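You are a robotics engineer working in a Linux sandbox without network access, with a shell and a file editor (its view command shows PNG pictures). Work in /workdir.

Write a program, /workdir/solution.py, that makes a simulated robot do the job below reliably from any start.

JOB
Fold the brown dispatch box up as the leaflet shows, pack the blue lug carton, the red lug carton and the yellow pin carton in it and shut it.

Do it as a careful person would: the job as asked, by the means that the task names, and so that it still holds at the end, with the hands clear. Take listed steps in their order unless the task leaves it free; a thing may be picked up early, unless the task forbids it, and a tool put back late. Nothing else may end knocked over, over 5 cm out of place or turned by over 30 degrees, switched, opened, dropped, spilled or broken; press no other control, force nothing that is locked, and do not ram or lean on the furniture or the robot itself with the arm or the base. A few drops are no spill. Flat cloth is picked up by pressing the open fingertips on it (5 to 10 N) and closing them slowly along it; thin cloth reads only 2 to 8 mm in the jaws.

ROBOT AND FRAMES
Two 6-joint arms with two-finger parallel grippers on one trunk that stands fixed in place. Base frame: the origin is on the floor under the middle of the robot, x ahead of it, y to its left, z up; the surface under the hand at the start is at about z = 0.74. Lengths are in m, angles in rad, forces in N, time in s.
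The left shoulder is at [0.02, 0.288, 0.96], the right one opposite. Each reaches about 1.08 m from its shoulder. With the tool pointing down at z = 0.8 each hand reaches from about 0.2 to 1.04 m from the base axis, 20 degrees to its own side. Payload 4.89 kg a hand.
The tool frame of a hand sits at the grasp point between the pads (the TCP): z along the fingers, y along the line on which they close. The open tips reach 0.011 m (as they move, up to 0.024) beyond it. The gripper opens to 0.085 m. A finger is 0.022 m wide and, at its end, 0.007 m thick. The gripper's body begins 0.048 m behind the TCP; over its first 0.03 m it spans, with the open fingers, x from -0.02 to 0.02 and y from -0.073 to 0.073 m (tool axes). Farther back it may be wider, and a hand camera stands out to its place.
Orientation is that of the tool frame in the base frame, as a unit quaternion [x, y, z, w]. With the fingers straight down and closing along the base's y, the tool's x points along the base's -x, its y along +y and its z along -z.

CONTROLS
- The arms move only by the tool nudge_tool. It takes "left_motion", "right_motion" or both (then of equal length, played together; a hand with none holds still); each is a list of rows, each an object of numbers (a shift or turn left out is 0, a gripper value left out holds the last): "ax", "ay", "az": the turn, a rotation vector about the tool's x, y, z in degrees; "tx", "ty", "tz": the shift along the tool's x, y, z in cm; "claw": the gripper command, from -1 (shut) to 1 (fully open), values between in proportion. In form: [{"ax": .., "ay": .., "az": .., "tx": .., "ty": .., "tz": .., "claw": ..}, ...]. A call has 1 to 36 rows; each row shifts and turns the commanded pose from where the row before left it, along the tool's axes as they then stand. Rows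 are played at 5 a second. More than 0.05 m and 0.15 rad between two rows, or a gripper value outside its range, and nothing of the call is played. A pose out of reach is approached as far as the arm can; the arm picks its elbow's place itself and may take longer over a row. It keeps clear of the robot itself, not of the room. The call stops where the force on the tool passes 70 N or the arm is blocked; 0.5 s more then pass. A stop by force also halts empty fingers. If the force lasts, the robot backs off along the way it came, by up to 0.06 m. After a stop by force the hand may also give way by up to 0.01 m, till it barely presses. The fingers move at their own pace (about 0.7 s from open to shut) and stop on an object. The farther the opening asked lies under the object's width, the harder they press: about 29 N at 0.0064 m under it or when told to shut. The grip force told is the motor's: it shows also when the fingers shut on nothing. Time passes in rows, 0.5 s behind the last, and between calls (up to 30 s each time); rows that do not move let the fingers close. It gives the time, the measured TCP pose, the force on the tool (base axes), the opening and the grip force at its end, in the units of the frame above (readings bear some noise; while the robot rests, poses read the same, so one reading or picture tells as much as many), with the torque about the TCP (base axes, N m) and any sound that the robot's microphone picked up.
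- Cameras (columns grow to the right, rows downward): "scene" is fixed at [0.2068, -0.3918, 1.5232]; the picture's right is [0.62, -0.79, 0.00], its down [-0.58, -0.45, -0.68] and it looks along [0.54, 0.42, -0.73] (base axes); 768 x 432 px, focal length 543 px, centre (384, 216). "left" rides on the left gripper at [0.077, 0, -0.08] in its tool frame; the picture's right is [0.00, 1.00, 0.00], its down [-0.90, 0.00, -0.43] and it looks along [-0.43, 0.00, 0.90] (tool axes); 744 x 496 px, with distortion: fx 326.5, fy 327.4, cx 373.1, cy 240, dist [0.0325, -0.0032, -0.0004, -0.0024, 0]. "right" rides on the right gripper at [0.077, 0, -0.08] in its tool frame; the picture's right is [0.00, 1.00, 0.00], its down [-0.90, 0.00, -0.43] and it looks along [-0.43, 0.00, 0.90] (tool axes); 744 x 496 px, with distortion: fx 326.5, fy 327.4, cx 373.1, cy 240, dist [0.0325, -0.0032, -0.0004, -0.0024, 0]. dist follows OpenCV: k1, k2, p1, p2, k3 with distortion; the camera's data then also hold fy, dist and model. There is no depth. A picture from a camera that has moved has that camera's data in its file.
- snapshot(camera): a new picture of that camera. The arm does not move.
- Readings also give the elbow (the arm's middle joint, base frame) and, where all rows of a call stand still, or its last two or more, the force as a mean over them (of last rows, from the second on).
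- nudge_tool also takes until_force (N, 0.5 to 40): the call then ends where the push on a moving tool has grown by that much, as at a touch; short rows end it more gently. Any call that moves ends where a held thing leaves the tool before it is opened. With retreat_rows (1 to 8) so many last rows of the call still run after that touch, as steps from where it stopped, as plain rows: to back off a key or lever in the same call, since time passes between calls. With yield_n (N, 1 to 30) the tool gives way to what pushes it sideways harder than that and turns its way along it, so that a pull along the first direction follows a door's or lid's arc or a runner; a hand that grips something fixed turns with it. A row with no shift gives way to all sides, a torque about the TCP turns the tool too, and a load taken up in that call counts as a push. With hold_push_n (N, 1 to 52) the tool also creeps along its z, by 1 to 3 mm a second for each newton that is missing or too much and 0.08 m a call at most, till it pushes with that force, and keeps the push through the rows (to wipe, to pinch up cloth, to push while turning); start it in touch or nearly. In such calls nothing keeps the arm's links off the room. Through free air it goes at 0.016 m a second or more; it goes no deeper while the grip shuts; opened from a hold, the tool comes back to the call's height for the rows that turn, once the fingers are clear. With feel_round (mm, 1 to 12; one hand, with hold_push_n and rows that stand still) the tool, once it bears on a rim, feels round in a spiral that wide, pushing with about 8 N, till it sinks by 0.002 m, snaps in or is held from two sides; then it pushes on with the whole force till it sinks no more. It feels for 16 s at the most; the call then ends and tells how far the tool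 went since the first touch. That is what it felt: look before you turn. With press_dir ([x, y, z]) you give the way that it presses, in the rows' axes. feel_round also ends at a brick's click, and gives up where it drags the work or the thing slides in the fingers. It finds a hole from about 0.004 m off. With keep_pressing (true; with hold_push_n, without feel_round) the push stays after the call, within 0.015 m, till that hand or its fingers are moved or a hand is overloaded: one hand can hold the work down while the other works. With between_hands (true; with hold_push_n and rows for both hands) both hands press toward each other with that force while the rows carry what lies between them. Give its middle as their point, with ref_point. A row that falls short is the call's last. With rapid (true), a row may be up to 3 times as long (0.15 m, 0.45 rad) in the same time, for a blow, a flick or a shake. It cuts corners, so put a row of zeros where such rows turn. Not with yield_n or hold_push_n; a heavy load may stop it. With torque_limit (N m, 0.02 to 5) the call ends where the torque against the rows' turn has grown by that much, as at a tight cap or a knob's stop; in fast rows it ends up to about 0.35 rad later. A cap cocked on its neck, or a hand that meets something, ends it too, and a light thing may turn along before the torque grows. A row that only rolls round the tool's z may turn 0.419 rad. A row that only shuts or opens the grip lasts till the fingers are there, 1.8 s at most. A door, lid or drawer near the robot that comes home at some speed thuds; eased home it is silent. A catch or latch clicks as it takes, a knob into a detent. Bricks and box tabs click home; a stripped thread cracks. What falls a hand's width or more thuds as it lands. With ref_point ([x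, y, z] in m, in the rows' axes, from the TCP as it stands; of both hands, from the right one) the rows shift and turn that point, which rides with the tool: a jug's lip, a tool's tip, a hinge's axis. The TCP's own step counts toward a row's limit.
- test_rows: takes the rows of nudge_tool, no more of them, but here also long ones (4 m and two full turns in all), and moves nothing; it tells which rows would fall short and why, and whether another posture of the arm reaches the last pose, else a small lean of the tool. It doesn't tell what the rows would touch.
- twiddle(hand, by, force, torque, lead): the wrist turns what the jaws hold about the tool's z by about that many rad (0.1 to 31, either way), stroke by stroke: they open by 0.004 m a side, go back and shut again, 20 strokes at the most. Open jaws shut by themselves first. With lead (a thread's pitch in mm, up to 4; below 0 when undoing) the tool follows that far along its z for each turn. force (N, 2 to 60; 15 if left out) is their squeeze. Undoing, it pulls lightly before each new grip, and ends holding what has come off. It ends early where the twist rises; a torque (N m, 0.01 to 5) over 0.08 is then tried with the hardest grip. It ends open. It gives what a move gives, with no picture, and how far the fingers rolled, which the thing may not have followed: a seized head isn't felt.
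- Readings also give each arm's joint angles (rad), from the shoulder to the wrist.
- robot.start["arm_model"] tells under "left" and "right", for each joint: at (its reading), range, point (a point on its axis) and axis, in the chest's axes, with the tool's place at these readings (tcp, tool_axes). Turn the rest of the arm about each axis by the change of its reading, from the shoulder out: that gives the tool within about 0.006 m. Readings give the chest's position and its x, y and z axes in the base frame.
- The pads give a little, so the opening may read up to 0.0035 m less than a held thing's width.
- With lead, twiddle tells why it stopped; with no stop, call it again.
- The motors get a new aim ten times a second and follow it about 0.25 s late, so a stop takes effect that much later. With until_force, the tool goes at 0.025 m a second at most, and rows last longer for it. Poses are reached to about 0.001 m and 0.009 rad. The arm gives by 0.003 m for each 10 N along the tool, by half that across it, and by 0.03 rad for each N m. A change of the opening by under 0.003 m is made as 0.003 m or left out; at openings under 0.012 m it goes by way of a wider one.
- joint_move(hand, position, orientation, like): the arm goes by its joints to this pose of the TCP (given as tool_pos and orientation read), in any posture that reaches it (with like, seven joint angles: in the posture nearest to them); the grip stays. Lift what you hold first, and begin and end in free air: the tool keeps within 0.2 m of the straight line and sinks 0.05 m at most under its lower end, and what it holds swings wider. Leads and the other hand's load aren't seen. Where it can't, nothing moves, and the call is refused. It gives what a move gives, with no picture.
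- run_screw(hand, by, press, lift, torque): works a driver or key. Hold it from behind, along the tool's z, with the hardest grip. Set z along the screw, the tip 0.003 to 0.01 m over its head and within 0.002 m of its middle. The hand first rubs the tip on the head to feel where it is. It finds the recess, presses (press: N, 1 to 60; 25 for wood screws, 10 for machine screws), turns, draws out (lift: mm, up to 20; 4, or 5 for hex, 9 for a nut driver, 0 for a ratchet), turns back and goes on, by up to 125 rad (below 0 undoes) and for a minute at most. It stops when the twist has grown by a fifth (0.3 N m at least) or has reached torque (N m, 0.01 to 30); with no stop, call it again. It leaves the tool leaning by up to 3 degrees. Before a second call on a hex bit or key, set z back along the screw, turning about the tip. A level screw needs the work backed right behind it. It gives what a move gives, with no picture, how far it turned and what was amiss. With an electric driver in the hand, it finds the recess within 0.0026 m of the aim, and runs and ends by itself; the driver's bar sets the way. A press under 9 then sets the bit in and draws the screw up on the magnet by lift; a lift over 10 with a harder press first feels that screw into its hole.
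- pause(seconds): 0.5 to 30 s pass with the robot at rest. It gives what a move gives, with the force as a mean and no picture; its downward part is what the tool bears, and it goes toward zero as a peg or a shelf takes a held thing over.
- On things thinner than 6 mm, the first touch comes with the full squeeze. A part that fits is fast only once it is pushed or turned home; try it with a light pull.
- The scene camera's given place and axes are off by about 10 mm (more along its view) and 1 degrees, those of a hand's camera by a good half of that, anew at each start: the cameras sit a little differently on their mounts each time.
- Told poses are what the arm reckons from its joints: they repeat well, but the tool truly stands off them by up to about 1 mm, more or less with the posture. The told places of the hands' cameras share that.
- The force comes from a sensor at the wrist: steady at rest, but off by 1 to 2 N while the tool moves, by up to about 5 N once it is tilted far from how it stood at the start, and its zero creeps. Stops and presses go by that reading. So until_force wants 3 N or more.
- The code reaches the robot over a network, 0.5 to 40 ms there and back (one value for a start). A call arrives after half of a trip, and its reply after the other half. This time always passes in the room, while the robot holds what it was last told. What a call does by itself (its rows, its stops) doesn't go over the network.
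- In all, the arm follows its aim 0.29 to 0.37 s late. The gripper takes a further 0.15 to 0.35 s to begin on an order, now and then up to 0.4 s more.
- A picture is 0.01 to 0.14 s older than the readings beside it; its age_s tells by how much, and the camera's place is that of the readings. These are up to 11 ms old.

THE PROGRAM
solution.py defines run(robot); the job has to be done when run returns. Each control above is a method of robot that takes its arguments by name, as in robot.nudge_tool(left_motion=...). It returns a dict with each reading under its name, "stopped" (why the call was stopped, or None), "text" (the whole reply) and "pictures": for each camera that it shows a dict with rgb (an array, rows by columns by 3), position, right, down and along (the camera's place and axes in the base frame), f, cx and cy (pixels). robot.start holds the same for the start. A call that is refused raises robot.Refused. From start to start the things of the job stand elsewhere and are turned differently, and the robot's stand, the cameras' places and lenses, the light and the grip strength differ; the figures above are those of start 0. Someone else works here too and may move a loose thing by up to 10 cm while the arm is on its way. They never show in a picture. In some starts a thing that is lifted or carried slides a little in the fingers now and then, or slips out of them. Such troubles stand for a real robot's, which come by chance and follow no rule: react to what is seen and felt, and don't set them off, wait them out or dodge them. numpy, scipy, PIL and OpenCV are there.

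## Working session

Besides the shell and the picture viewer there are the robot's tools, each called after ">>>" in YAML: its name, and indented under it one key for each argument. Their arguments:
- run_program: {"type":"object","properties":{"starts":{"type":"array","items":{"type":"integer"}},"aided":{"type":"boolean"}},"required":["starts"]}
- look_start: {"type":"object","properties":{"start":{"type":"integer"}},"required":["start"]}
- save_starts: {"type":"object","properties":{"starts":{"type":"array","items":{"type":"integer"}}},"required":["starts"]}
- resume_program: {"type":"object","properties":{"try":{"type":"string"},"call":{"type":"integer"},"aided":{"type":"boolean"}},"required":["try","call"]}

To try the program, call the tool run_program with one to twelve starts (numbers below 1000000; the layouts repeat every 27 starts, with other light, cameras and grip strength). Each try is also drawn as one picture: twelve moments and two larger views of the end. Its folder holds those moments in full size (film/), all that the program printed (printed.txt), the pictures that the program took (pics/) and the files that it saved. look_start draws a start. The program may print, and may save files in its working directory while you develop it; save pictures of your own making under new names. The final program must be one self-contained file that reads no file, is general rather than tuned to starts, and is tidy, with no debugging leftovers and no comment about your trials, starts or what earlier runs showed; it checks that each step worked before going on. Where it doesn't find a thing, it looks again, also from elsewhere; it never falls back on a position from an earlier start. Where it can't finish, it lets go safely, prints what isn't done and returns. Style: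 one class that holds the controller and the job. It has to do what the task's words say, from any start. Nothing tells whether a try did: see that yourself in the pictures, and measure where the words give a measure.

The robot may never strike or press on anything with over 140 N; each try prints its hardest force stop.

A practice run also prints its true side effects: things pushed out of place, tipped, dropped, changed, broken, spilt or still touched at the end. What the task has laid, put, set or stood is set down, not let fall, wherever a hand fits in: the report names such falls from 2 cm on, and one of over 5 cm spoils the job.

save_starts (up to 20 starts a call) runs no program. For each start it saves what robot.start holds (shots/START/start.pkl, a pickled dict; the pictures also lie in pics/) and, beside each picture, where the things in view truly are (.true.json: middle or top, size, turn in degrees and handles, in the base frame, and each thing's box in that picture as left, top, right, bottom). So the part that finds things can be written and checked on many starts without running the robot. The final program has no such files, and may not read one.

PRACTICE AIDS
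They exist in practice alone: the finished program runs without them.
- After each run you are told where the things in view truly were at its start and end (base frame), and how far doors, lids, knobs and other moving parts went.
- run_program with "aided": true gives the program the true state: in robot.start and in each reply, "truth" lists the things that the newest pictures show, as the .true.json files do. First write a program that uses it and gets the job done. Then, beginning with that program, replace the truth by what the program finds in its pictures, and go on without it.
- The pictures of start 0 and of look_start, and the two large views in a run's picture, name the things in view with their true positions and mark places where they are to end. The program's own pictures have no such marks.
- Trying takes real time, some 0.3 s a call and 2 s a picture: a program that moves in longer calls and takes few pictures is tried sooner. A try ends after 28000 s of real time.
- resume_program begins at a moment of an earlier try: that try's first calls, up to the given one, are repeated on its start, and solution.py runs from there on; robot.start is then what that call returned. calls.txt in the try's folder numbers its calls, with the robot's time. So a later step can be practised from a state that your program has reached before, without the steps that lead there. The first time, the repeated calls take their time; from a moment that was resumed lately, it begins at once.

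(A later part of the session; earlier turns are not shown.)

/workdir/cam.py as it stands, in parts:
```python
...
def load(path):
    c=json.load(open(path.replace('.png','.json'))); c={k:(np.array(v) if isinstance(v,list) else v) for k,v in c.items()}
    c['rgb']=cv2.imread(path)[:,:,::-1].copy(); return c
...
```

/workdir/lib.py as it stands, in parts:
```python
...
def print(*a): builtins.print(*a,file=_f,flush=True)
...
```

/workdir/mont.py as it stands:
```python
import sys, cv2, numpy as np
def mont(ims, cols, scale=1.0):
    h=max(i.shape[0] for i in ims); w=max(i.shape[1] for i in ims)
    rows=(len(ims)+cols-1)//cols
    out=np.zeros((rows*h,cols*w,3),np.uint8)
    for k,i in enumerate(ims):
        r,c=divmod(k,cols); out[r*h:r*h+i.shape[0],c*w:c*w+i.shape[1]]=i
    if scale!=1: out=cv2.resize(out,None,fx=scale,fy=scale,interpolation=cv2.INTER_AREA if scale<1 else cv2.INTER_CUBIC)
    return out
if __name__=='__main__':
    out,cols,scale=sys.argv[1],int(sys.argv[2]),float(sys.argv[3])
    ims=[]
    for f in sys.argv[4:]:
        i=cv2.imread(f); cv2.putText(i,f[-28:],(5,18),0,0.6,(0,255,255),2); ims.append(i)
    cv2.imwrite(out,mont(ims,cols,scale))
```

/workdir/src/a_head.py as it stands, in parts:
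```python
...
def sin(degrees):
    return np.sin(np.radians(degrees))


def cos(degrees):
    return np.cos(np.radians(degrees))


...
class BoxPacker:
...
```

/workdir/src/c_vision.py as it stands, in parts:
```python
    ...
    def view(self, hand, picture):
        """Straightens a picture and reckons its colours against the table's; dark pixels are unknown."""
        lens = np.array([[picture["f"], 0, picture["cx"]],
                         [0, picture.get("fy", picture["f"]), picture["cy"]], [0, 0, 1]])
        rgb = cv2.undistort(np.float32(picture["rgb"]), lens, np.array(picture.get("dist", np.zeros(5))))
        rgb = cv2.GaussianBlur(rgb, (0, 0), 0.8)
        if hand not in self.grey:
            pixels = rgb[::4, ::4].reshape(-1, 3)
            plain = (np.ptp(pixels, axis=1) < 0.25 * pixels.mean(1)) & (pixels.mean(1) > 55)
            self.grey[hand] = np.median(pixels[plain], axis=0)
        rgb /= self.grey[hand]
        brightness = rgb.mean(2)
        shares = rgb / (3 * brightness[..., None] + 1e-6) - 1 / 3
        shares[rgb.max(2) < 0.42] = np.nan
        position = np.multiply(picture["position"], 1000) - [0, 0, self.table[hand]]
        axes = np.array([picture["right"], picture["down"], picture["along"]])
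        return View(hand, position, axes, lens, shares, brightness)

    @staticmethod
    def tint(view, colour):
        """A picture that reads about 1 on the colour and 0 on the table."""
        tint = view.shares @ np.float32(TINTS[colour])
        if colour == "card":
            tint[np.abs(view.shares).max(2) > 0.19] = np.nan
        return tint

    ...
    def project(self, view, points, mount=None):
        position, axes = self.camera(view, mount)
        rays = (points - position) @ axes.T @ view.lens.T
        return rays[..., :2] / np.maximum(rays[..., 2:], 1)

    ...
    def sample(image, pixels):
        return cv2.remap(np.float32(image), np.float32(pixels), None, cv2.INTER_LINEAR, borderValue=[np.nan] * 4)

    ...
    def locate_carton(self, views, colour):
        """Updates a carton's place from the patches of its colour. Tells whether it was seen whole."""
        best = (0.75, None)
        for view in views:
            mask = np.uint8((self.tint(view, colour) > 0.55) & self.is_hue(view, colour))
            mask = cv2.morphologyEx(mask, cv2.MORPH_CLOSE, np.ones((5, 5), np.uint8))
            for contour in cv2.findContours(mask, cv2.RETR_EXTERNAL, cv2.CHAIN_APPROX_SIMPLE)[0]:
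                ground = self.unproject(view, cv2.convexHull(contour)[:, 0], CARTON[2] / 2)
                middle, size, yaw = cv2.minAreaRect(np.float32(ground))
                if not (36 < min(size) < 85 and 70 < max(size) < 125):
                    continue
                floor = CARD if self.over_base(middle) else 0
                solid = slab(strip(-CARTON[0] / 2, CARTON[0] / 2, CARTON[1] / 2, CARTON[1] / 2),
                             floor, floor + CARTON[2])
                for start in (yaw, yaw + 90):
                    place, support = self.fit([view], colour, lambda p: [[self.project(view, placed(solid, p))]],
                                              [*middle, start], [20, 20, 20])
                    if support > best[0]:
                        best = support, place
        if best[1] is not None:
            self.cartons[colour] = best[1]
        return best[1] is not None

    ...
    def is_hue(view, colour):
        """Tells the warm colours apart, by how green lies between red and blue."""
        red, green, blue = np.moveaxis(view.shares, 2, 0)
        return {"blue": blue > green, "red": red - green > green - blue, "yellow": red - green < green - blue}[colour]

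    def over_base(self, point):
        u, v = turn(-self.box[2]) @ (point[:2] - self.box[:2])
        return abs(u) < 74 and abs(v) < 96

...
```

```bash
cd /workdir; cat > t_v2.py <<'EOF'
import pickle,json,sys,time,numpy as np,cv2
from mont import mont
ns={}; exec(''.join(open('src/'+f).read() for f in ('a_head.py','b_motion.py','c_vision.py')),ns); globals().update(ns)
class R: pass
ims=[]
for k in (0,1,3,9,18,21):
    r=R(); r.start=pickle.load(open(f'shots/{k}/start.pkl','rb'))
    T={}
    for cam in ('scene','left','right'):
        d=json.load(open(f'shots/{k}/pics/000_{cam}.true.json'))
        for t in d.get('things',d): T[t['name']]=t
    b=BoxPacker(r)
    for col,n,h in (('blue','blue lug carton','right'),('red','red lug carton','right'),('yellow','yellow pin carton','left')):
        p=r.start['pictures'][h]; V=b.view(h,p)
        c=b.project(V,np.array(T[n]['centre'])*1000-[0,0,740]).astype(int)
        sl=np.s_[max(0,c[1]-55):c[1]+55,max(0,c[0]-55):c[0]+55]
        rgb=cv2.undistort(p['rgb'],V.lens,p['dist'])[sl][:,:,::-1]
        t=np.uint8(np.clip(np.nan_to_num(b.tint(V,col)[sl],nan=-1)*128+60,0,255))
        ims+=[rgb,cv2.cvtColor(t,cv2.COLOR_GRAY2BGR)]
cv2.imwrite('v/a.png',mont(ims,12,1.2))
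EOF
python3 t_v2.py
```

```text
(no output)
```

View /workdir/v/a.png

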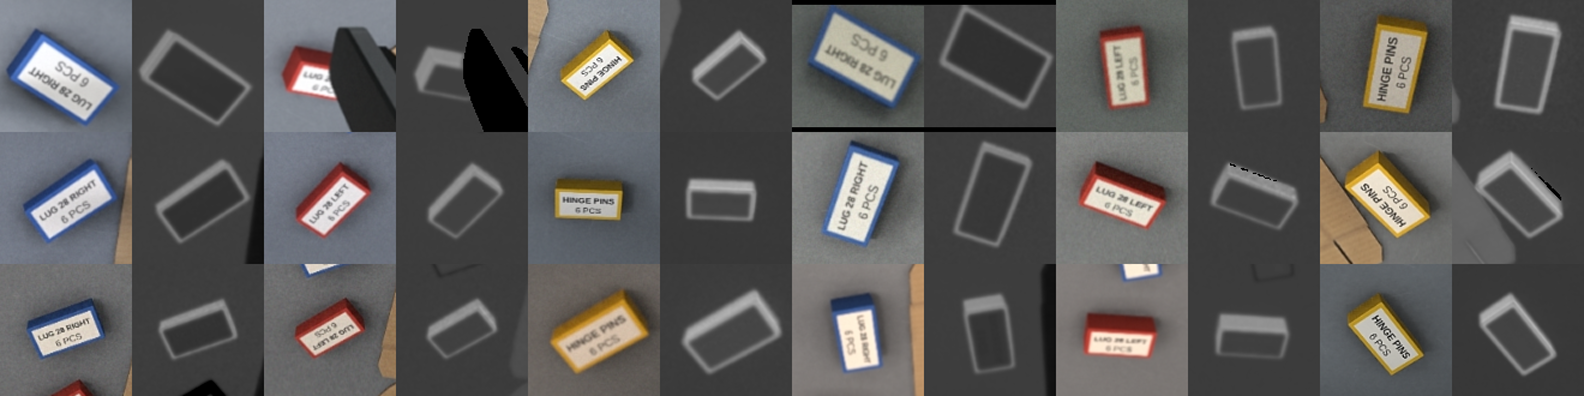

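```bash
cd /workdir; cat > t_v3.py <<'EOF'
import pickle,json,sys,time,numpy as np,cv2
np.set_printoptions(precision=3,suppress=True,linewidth=200)
ns={}; exec(''.join(open('src/'+f).read() for f in ('a_head.py','b_motion.py','c_vision.py')),ns); globals().update(ns)
class R: pass
S={c:[] for c in ('blue','red','yellow','card','dark','grey')}
for k in range(27):
    r=R(); r.start=pickle.load(open(f'shots/{k}/start.pkl','rb'))
    T={}
    for cam in ('scene','left','right'):
        d=json.load(open(f'shots/{k}/pics/000_{cam}.true.json'))
        for t in d.get('things',d): T[t['name']]=t
    b=BoxPacker(r)
    for col,n,h in (('blue','blue lug carton','right'),('red','red lug carton','right'),('yellow','yellow pin carton','left')):
        p=r.start['pictures'][h]; V=b.view(h,p)
        c=b.project(V,np.array(T[n]['centre'])*1000-[0,0,728])
        a=np.radians(np.arange(0,360,10)); pts=c+np.stack([np.cos(a),np.sin(a)],1)[:,None]*np.arange(0,62,0.5)[None,:,None]
        t=np.nan_to_num(b.sample(b.tint(V,col),pts)).max(1)
        S[col].append(np.percentile(t,[15,50,90]))
        c=b.project(V,np.array(T['brown dispatch box']['centre'])*1000-[0,0,738]).astype(int)
        if 10<c[0]<730 and 10<c[1]<480: S['card'].append([*np.nanmedian(V.shares[c[1]-8:c[1]+8,c[0]-8:c[0]+8].reshape(-1,3),0),V.brightness[c[1],c[0]]])
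        rgb=p['rgb']/b.grey[h]; S['dark'].append(np.percentile(rgb[400:450,150:190].max(2),[50,95])); S['grey'].append(b.grey[h])
for c in S: print(c,np.nanpercentile(np.array(S[c],float),[0,10,50,90,100],axis=0).T)
EOF
python3 t_v3.py 2>&1 | grep -v Warn
```

```text
  if 10<c[0]<730 and 10<c[1]<480: S['card'].append([*np.nanmedian(V.shares[c[1]-8:c[1]+8,c[0]-8:c[0]+8].reshape(-1,3),0),V.brightness[c[1],c[0]]])
blue [[0.    0.286 0.45  0.515 0.536]
 [0.    0.428 0.519 0.583 0.627]
 [0.    0.52  0.618 0.677 0.709]]
red [[0.004 0.129 0.359 0.482 0.554]
 [0.144 0.357 0.504 0.626 0.633]
 [0.593 0.659 0.698 0.719 0.772]]
yellow [[0.413 0.468 0.56  0.673 0.683]
 [0.566 0.606 0.684 0.773 0.854]
 [0.769 0.863 0.892 0.938 0.978]]
card [[ 0.08   0.084  0.088  0.093  0.097]
 [-0.004 -0.002  0.001  0.004  0.005]
 [-0.098 -0.094 -0.089 -0.086 -0.081]
 [ 0.282  0.882  1.048  1.284  1.442]]
dark [[0.171 0.196 0.239 0.289 0.591]
 [0.223 0.245 0.369 0.86  1.188]]
grey [[ 73.57   87.241 107.563 132.206 140.298]
 [ 77.387  91.15  114.079 138.029 146.548]
 [ 75.752  90.835 114.775 138.773 153.189]]
```

```bash
cd /workdir; python3 - <<'EOF'
import re
s=open('src/a_head.py').read()
s=re.sub(r'TINTS = .*', 'TINTS = {"card": (7.5, -3.7, -3.7), "blue": (-4, 0, 4), "red": (1.4, -5.5, 0), "yellow": (1.6, 10, -1.6)}', s)
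open('src/a_head.py','w').write(s)
s=open('src/c_vision.py').read()
s=s.replace("mask = np.uint8((self.tint(view, colour) > 0.55) & self.is_hue(view, colour))","mask = np.uint8((self.tint(view, colour) > 0.5) & (view.shares.argmax(2) != 1))")
i=s.index("    @staticmethod\n    def is_hue"); j=s.index("    def over_base")
s=s[:i]+s[j:]
s=s.replace("shares[rgb.max(2) < 0.42] = np.nan","shares[(rgb.max(2) < 0.42) & ((np.abs(shares).max(2) < 0.15) | (brightness < 0.1))] = np.nan")
open('src/c_vision.py','w').write(s)
EOF
python3 t_vis.py | cut -c36-
```

```text
80 edge 545  b[ 2.  -4.4  0.7] r[0.7 0.7 0.8] y[-0.6  0.2  0.3] t 0.2 0.1 0.1 0.0
edge 527  b[-2.   2.1 -0.2] r[ 2.4  0.9 -2.3] y[-1.4  6.1 -0.2] t 0.2 0.1 0.1 0.0
edge 494  b[3.1 6.3 0.3] r[-8.8  6.9  0.7] y[-2.7  3.5  0.3] t 0.2 0.1 0.1 0.0
edge 547  b[ 3.5  3.  -0.9] r[  3.8 -14.1  -1. ] y[ 1.1 -6.9  0.3] t 0.2 0.1 0.1 0.0
e 499  b[3.8 1.5 0.6] r[ 7.8  2.3 -0.1] y[ 4.7  3.4 -0.1] t 0.2 0.1 0.1 0.0
edge 440  b[-6.9 -0.8 -0.9] r[-5.7 -1.8 -0.3] y[ 3.2  6.2 -0.4] t 0.2 0.1 0.1 0.0
45 edge 500  b[-3.1  6.   1. ] r[-0.1 -5.  -0.1] y[ 3.5 -7.7 -0.6] t 0.2 0.1 0.1 0.0
70 edge 442  b[-4.2 -0.2  0. ] r[-6.2 -0.3  0.3] y[-2.1 -1.5 -0.6] t 0.2 0.1 0.1 0.0
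62 edge 500  b[ 3.3 -4.   0.1] r[ 3.4 -4.1 -0.4] y[-4.1 -8.4 -1.9] t 0.2 0.1 0.1 0.0
70 edge 489  b[-1.9 -0.6 -0.3] r[-3.1 -0.9 -0.1] y[-3.4  0.2  0.1] t 0.2 0.1 0.1 0.0
 edge 600  b[  5.6 -11.7   0.5] r[3.1 3.6 1.2] y[-2.4  1.  -0.2] t 0.2 0.1 0.1 0.0
.63 edge 542  b[-6.2  5.3 -1.1] r[-3.2  3.7 -0.7] y- t 0.2 0.1 0.1 0.0
.46 edge 490  b[-1.9 -5.1  0.3] r[ 0.6 -4.1  0.3] y[-1.9  3.3  0.2] t 0.2 0.1 0.1 0.0
.49 edge 499  b[3.5 0.8 0.5] r[ 4.8  1.8 -0. ] y[ 5.2 -2.5 -0.2] t 0.2 0.1 0.1 0.0
.56 edge 493  b[-2.   1.8 -1.1] r[3.8 3.3 0.4] y[-8.5  2.   1. ] t 0.2 0.1 0.1 0.0
.61 edge 445  b[1.9 6.5 0.6] r[ 5.8  6.1 -1.3] y[-2.1  4.4  0.6] t 0.2 0.1 0.1 0.0
ge 445  b[-5.2  3.4 -0. ] r[ 7.4 -0.5  0.4] y[ 2.7  9.4 -0.3] t 0.2 0.1 0.1 0.0
.57 edge 593  b[-4.1  1.2 -0.4] r[-5.2  1.  -0.3] y[1.8 1.6 0.3] t 0.2 0.1 0.1 0.0
.63 edge 496  b[-1.6 -1.6 -0.6] r[-2.1 -2.1 -0.1] y[ 1.5  3.6 -0.2] t 0.2 0.1 0.1 0.0
0.1] 0.72 edge 541  b[-3.5  3.6  0.1] r[ -0.1 -18.5  -0.6] y[ -2.5 -15.3  -0.6] t 0.2 0.1 0.1 0.0
 edge 439  b[-0.7  3.4 -0.4] r[ 3.   2.4 -1.2] y[-3.2  9.3 -0.9] t 0.2 0.1 0.1 0.0
.56 edge 494  b[  3.  -12.5  -0.6] r[  6.  -11.9  -0.2] y[ 5.4 -1.4  0.6] t 0.2 0.1 0.1 0.0
.36 edge 451  b- r[-0.7 -9.6 -1.1] y[-2.4  3.2  0.7] t 0.2 0.1 0.1 0.0
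 edge 500  b[ 4.3  1.4 -0.6] r[7.6 0.5 0.3] y[-11.5  -1.3   1. ] t 0.2 0.1 0.1 0.0
.57 edge 497  b[1.2 1.3 0. ] r[ 2.4  1.8 -0.4] y[5.4 6.6 1.4] t 0.2 0.1 0.1 0.0
.80 edge 511  b[ 1.2 -1.9 -0.1] r[ 1.8 -3.   0.2] y[ 8.  -2.   0.5] t 0.2 0.1 0.1 0.0
 edge 454  b[-3.1  4.4  0.2] r[ 0.6  3.  -0.1] y[ 3.9 -0.7  0.1] t 0.2 0.1 0.1 0.0
```

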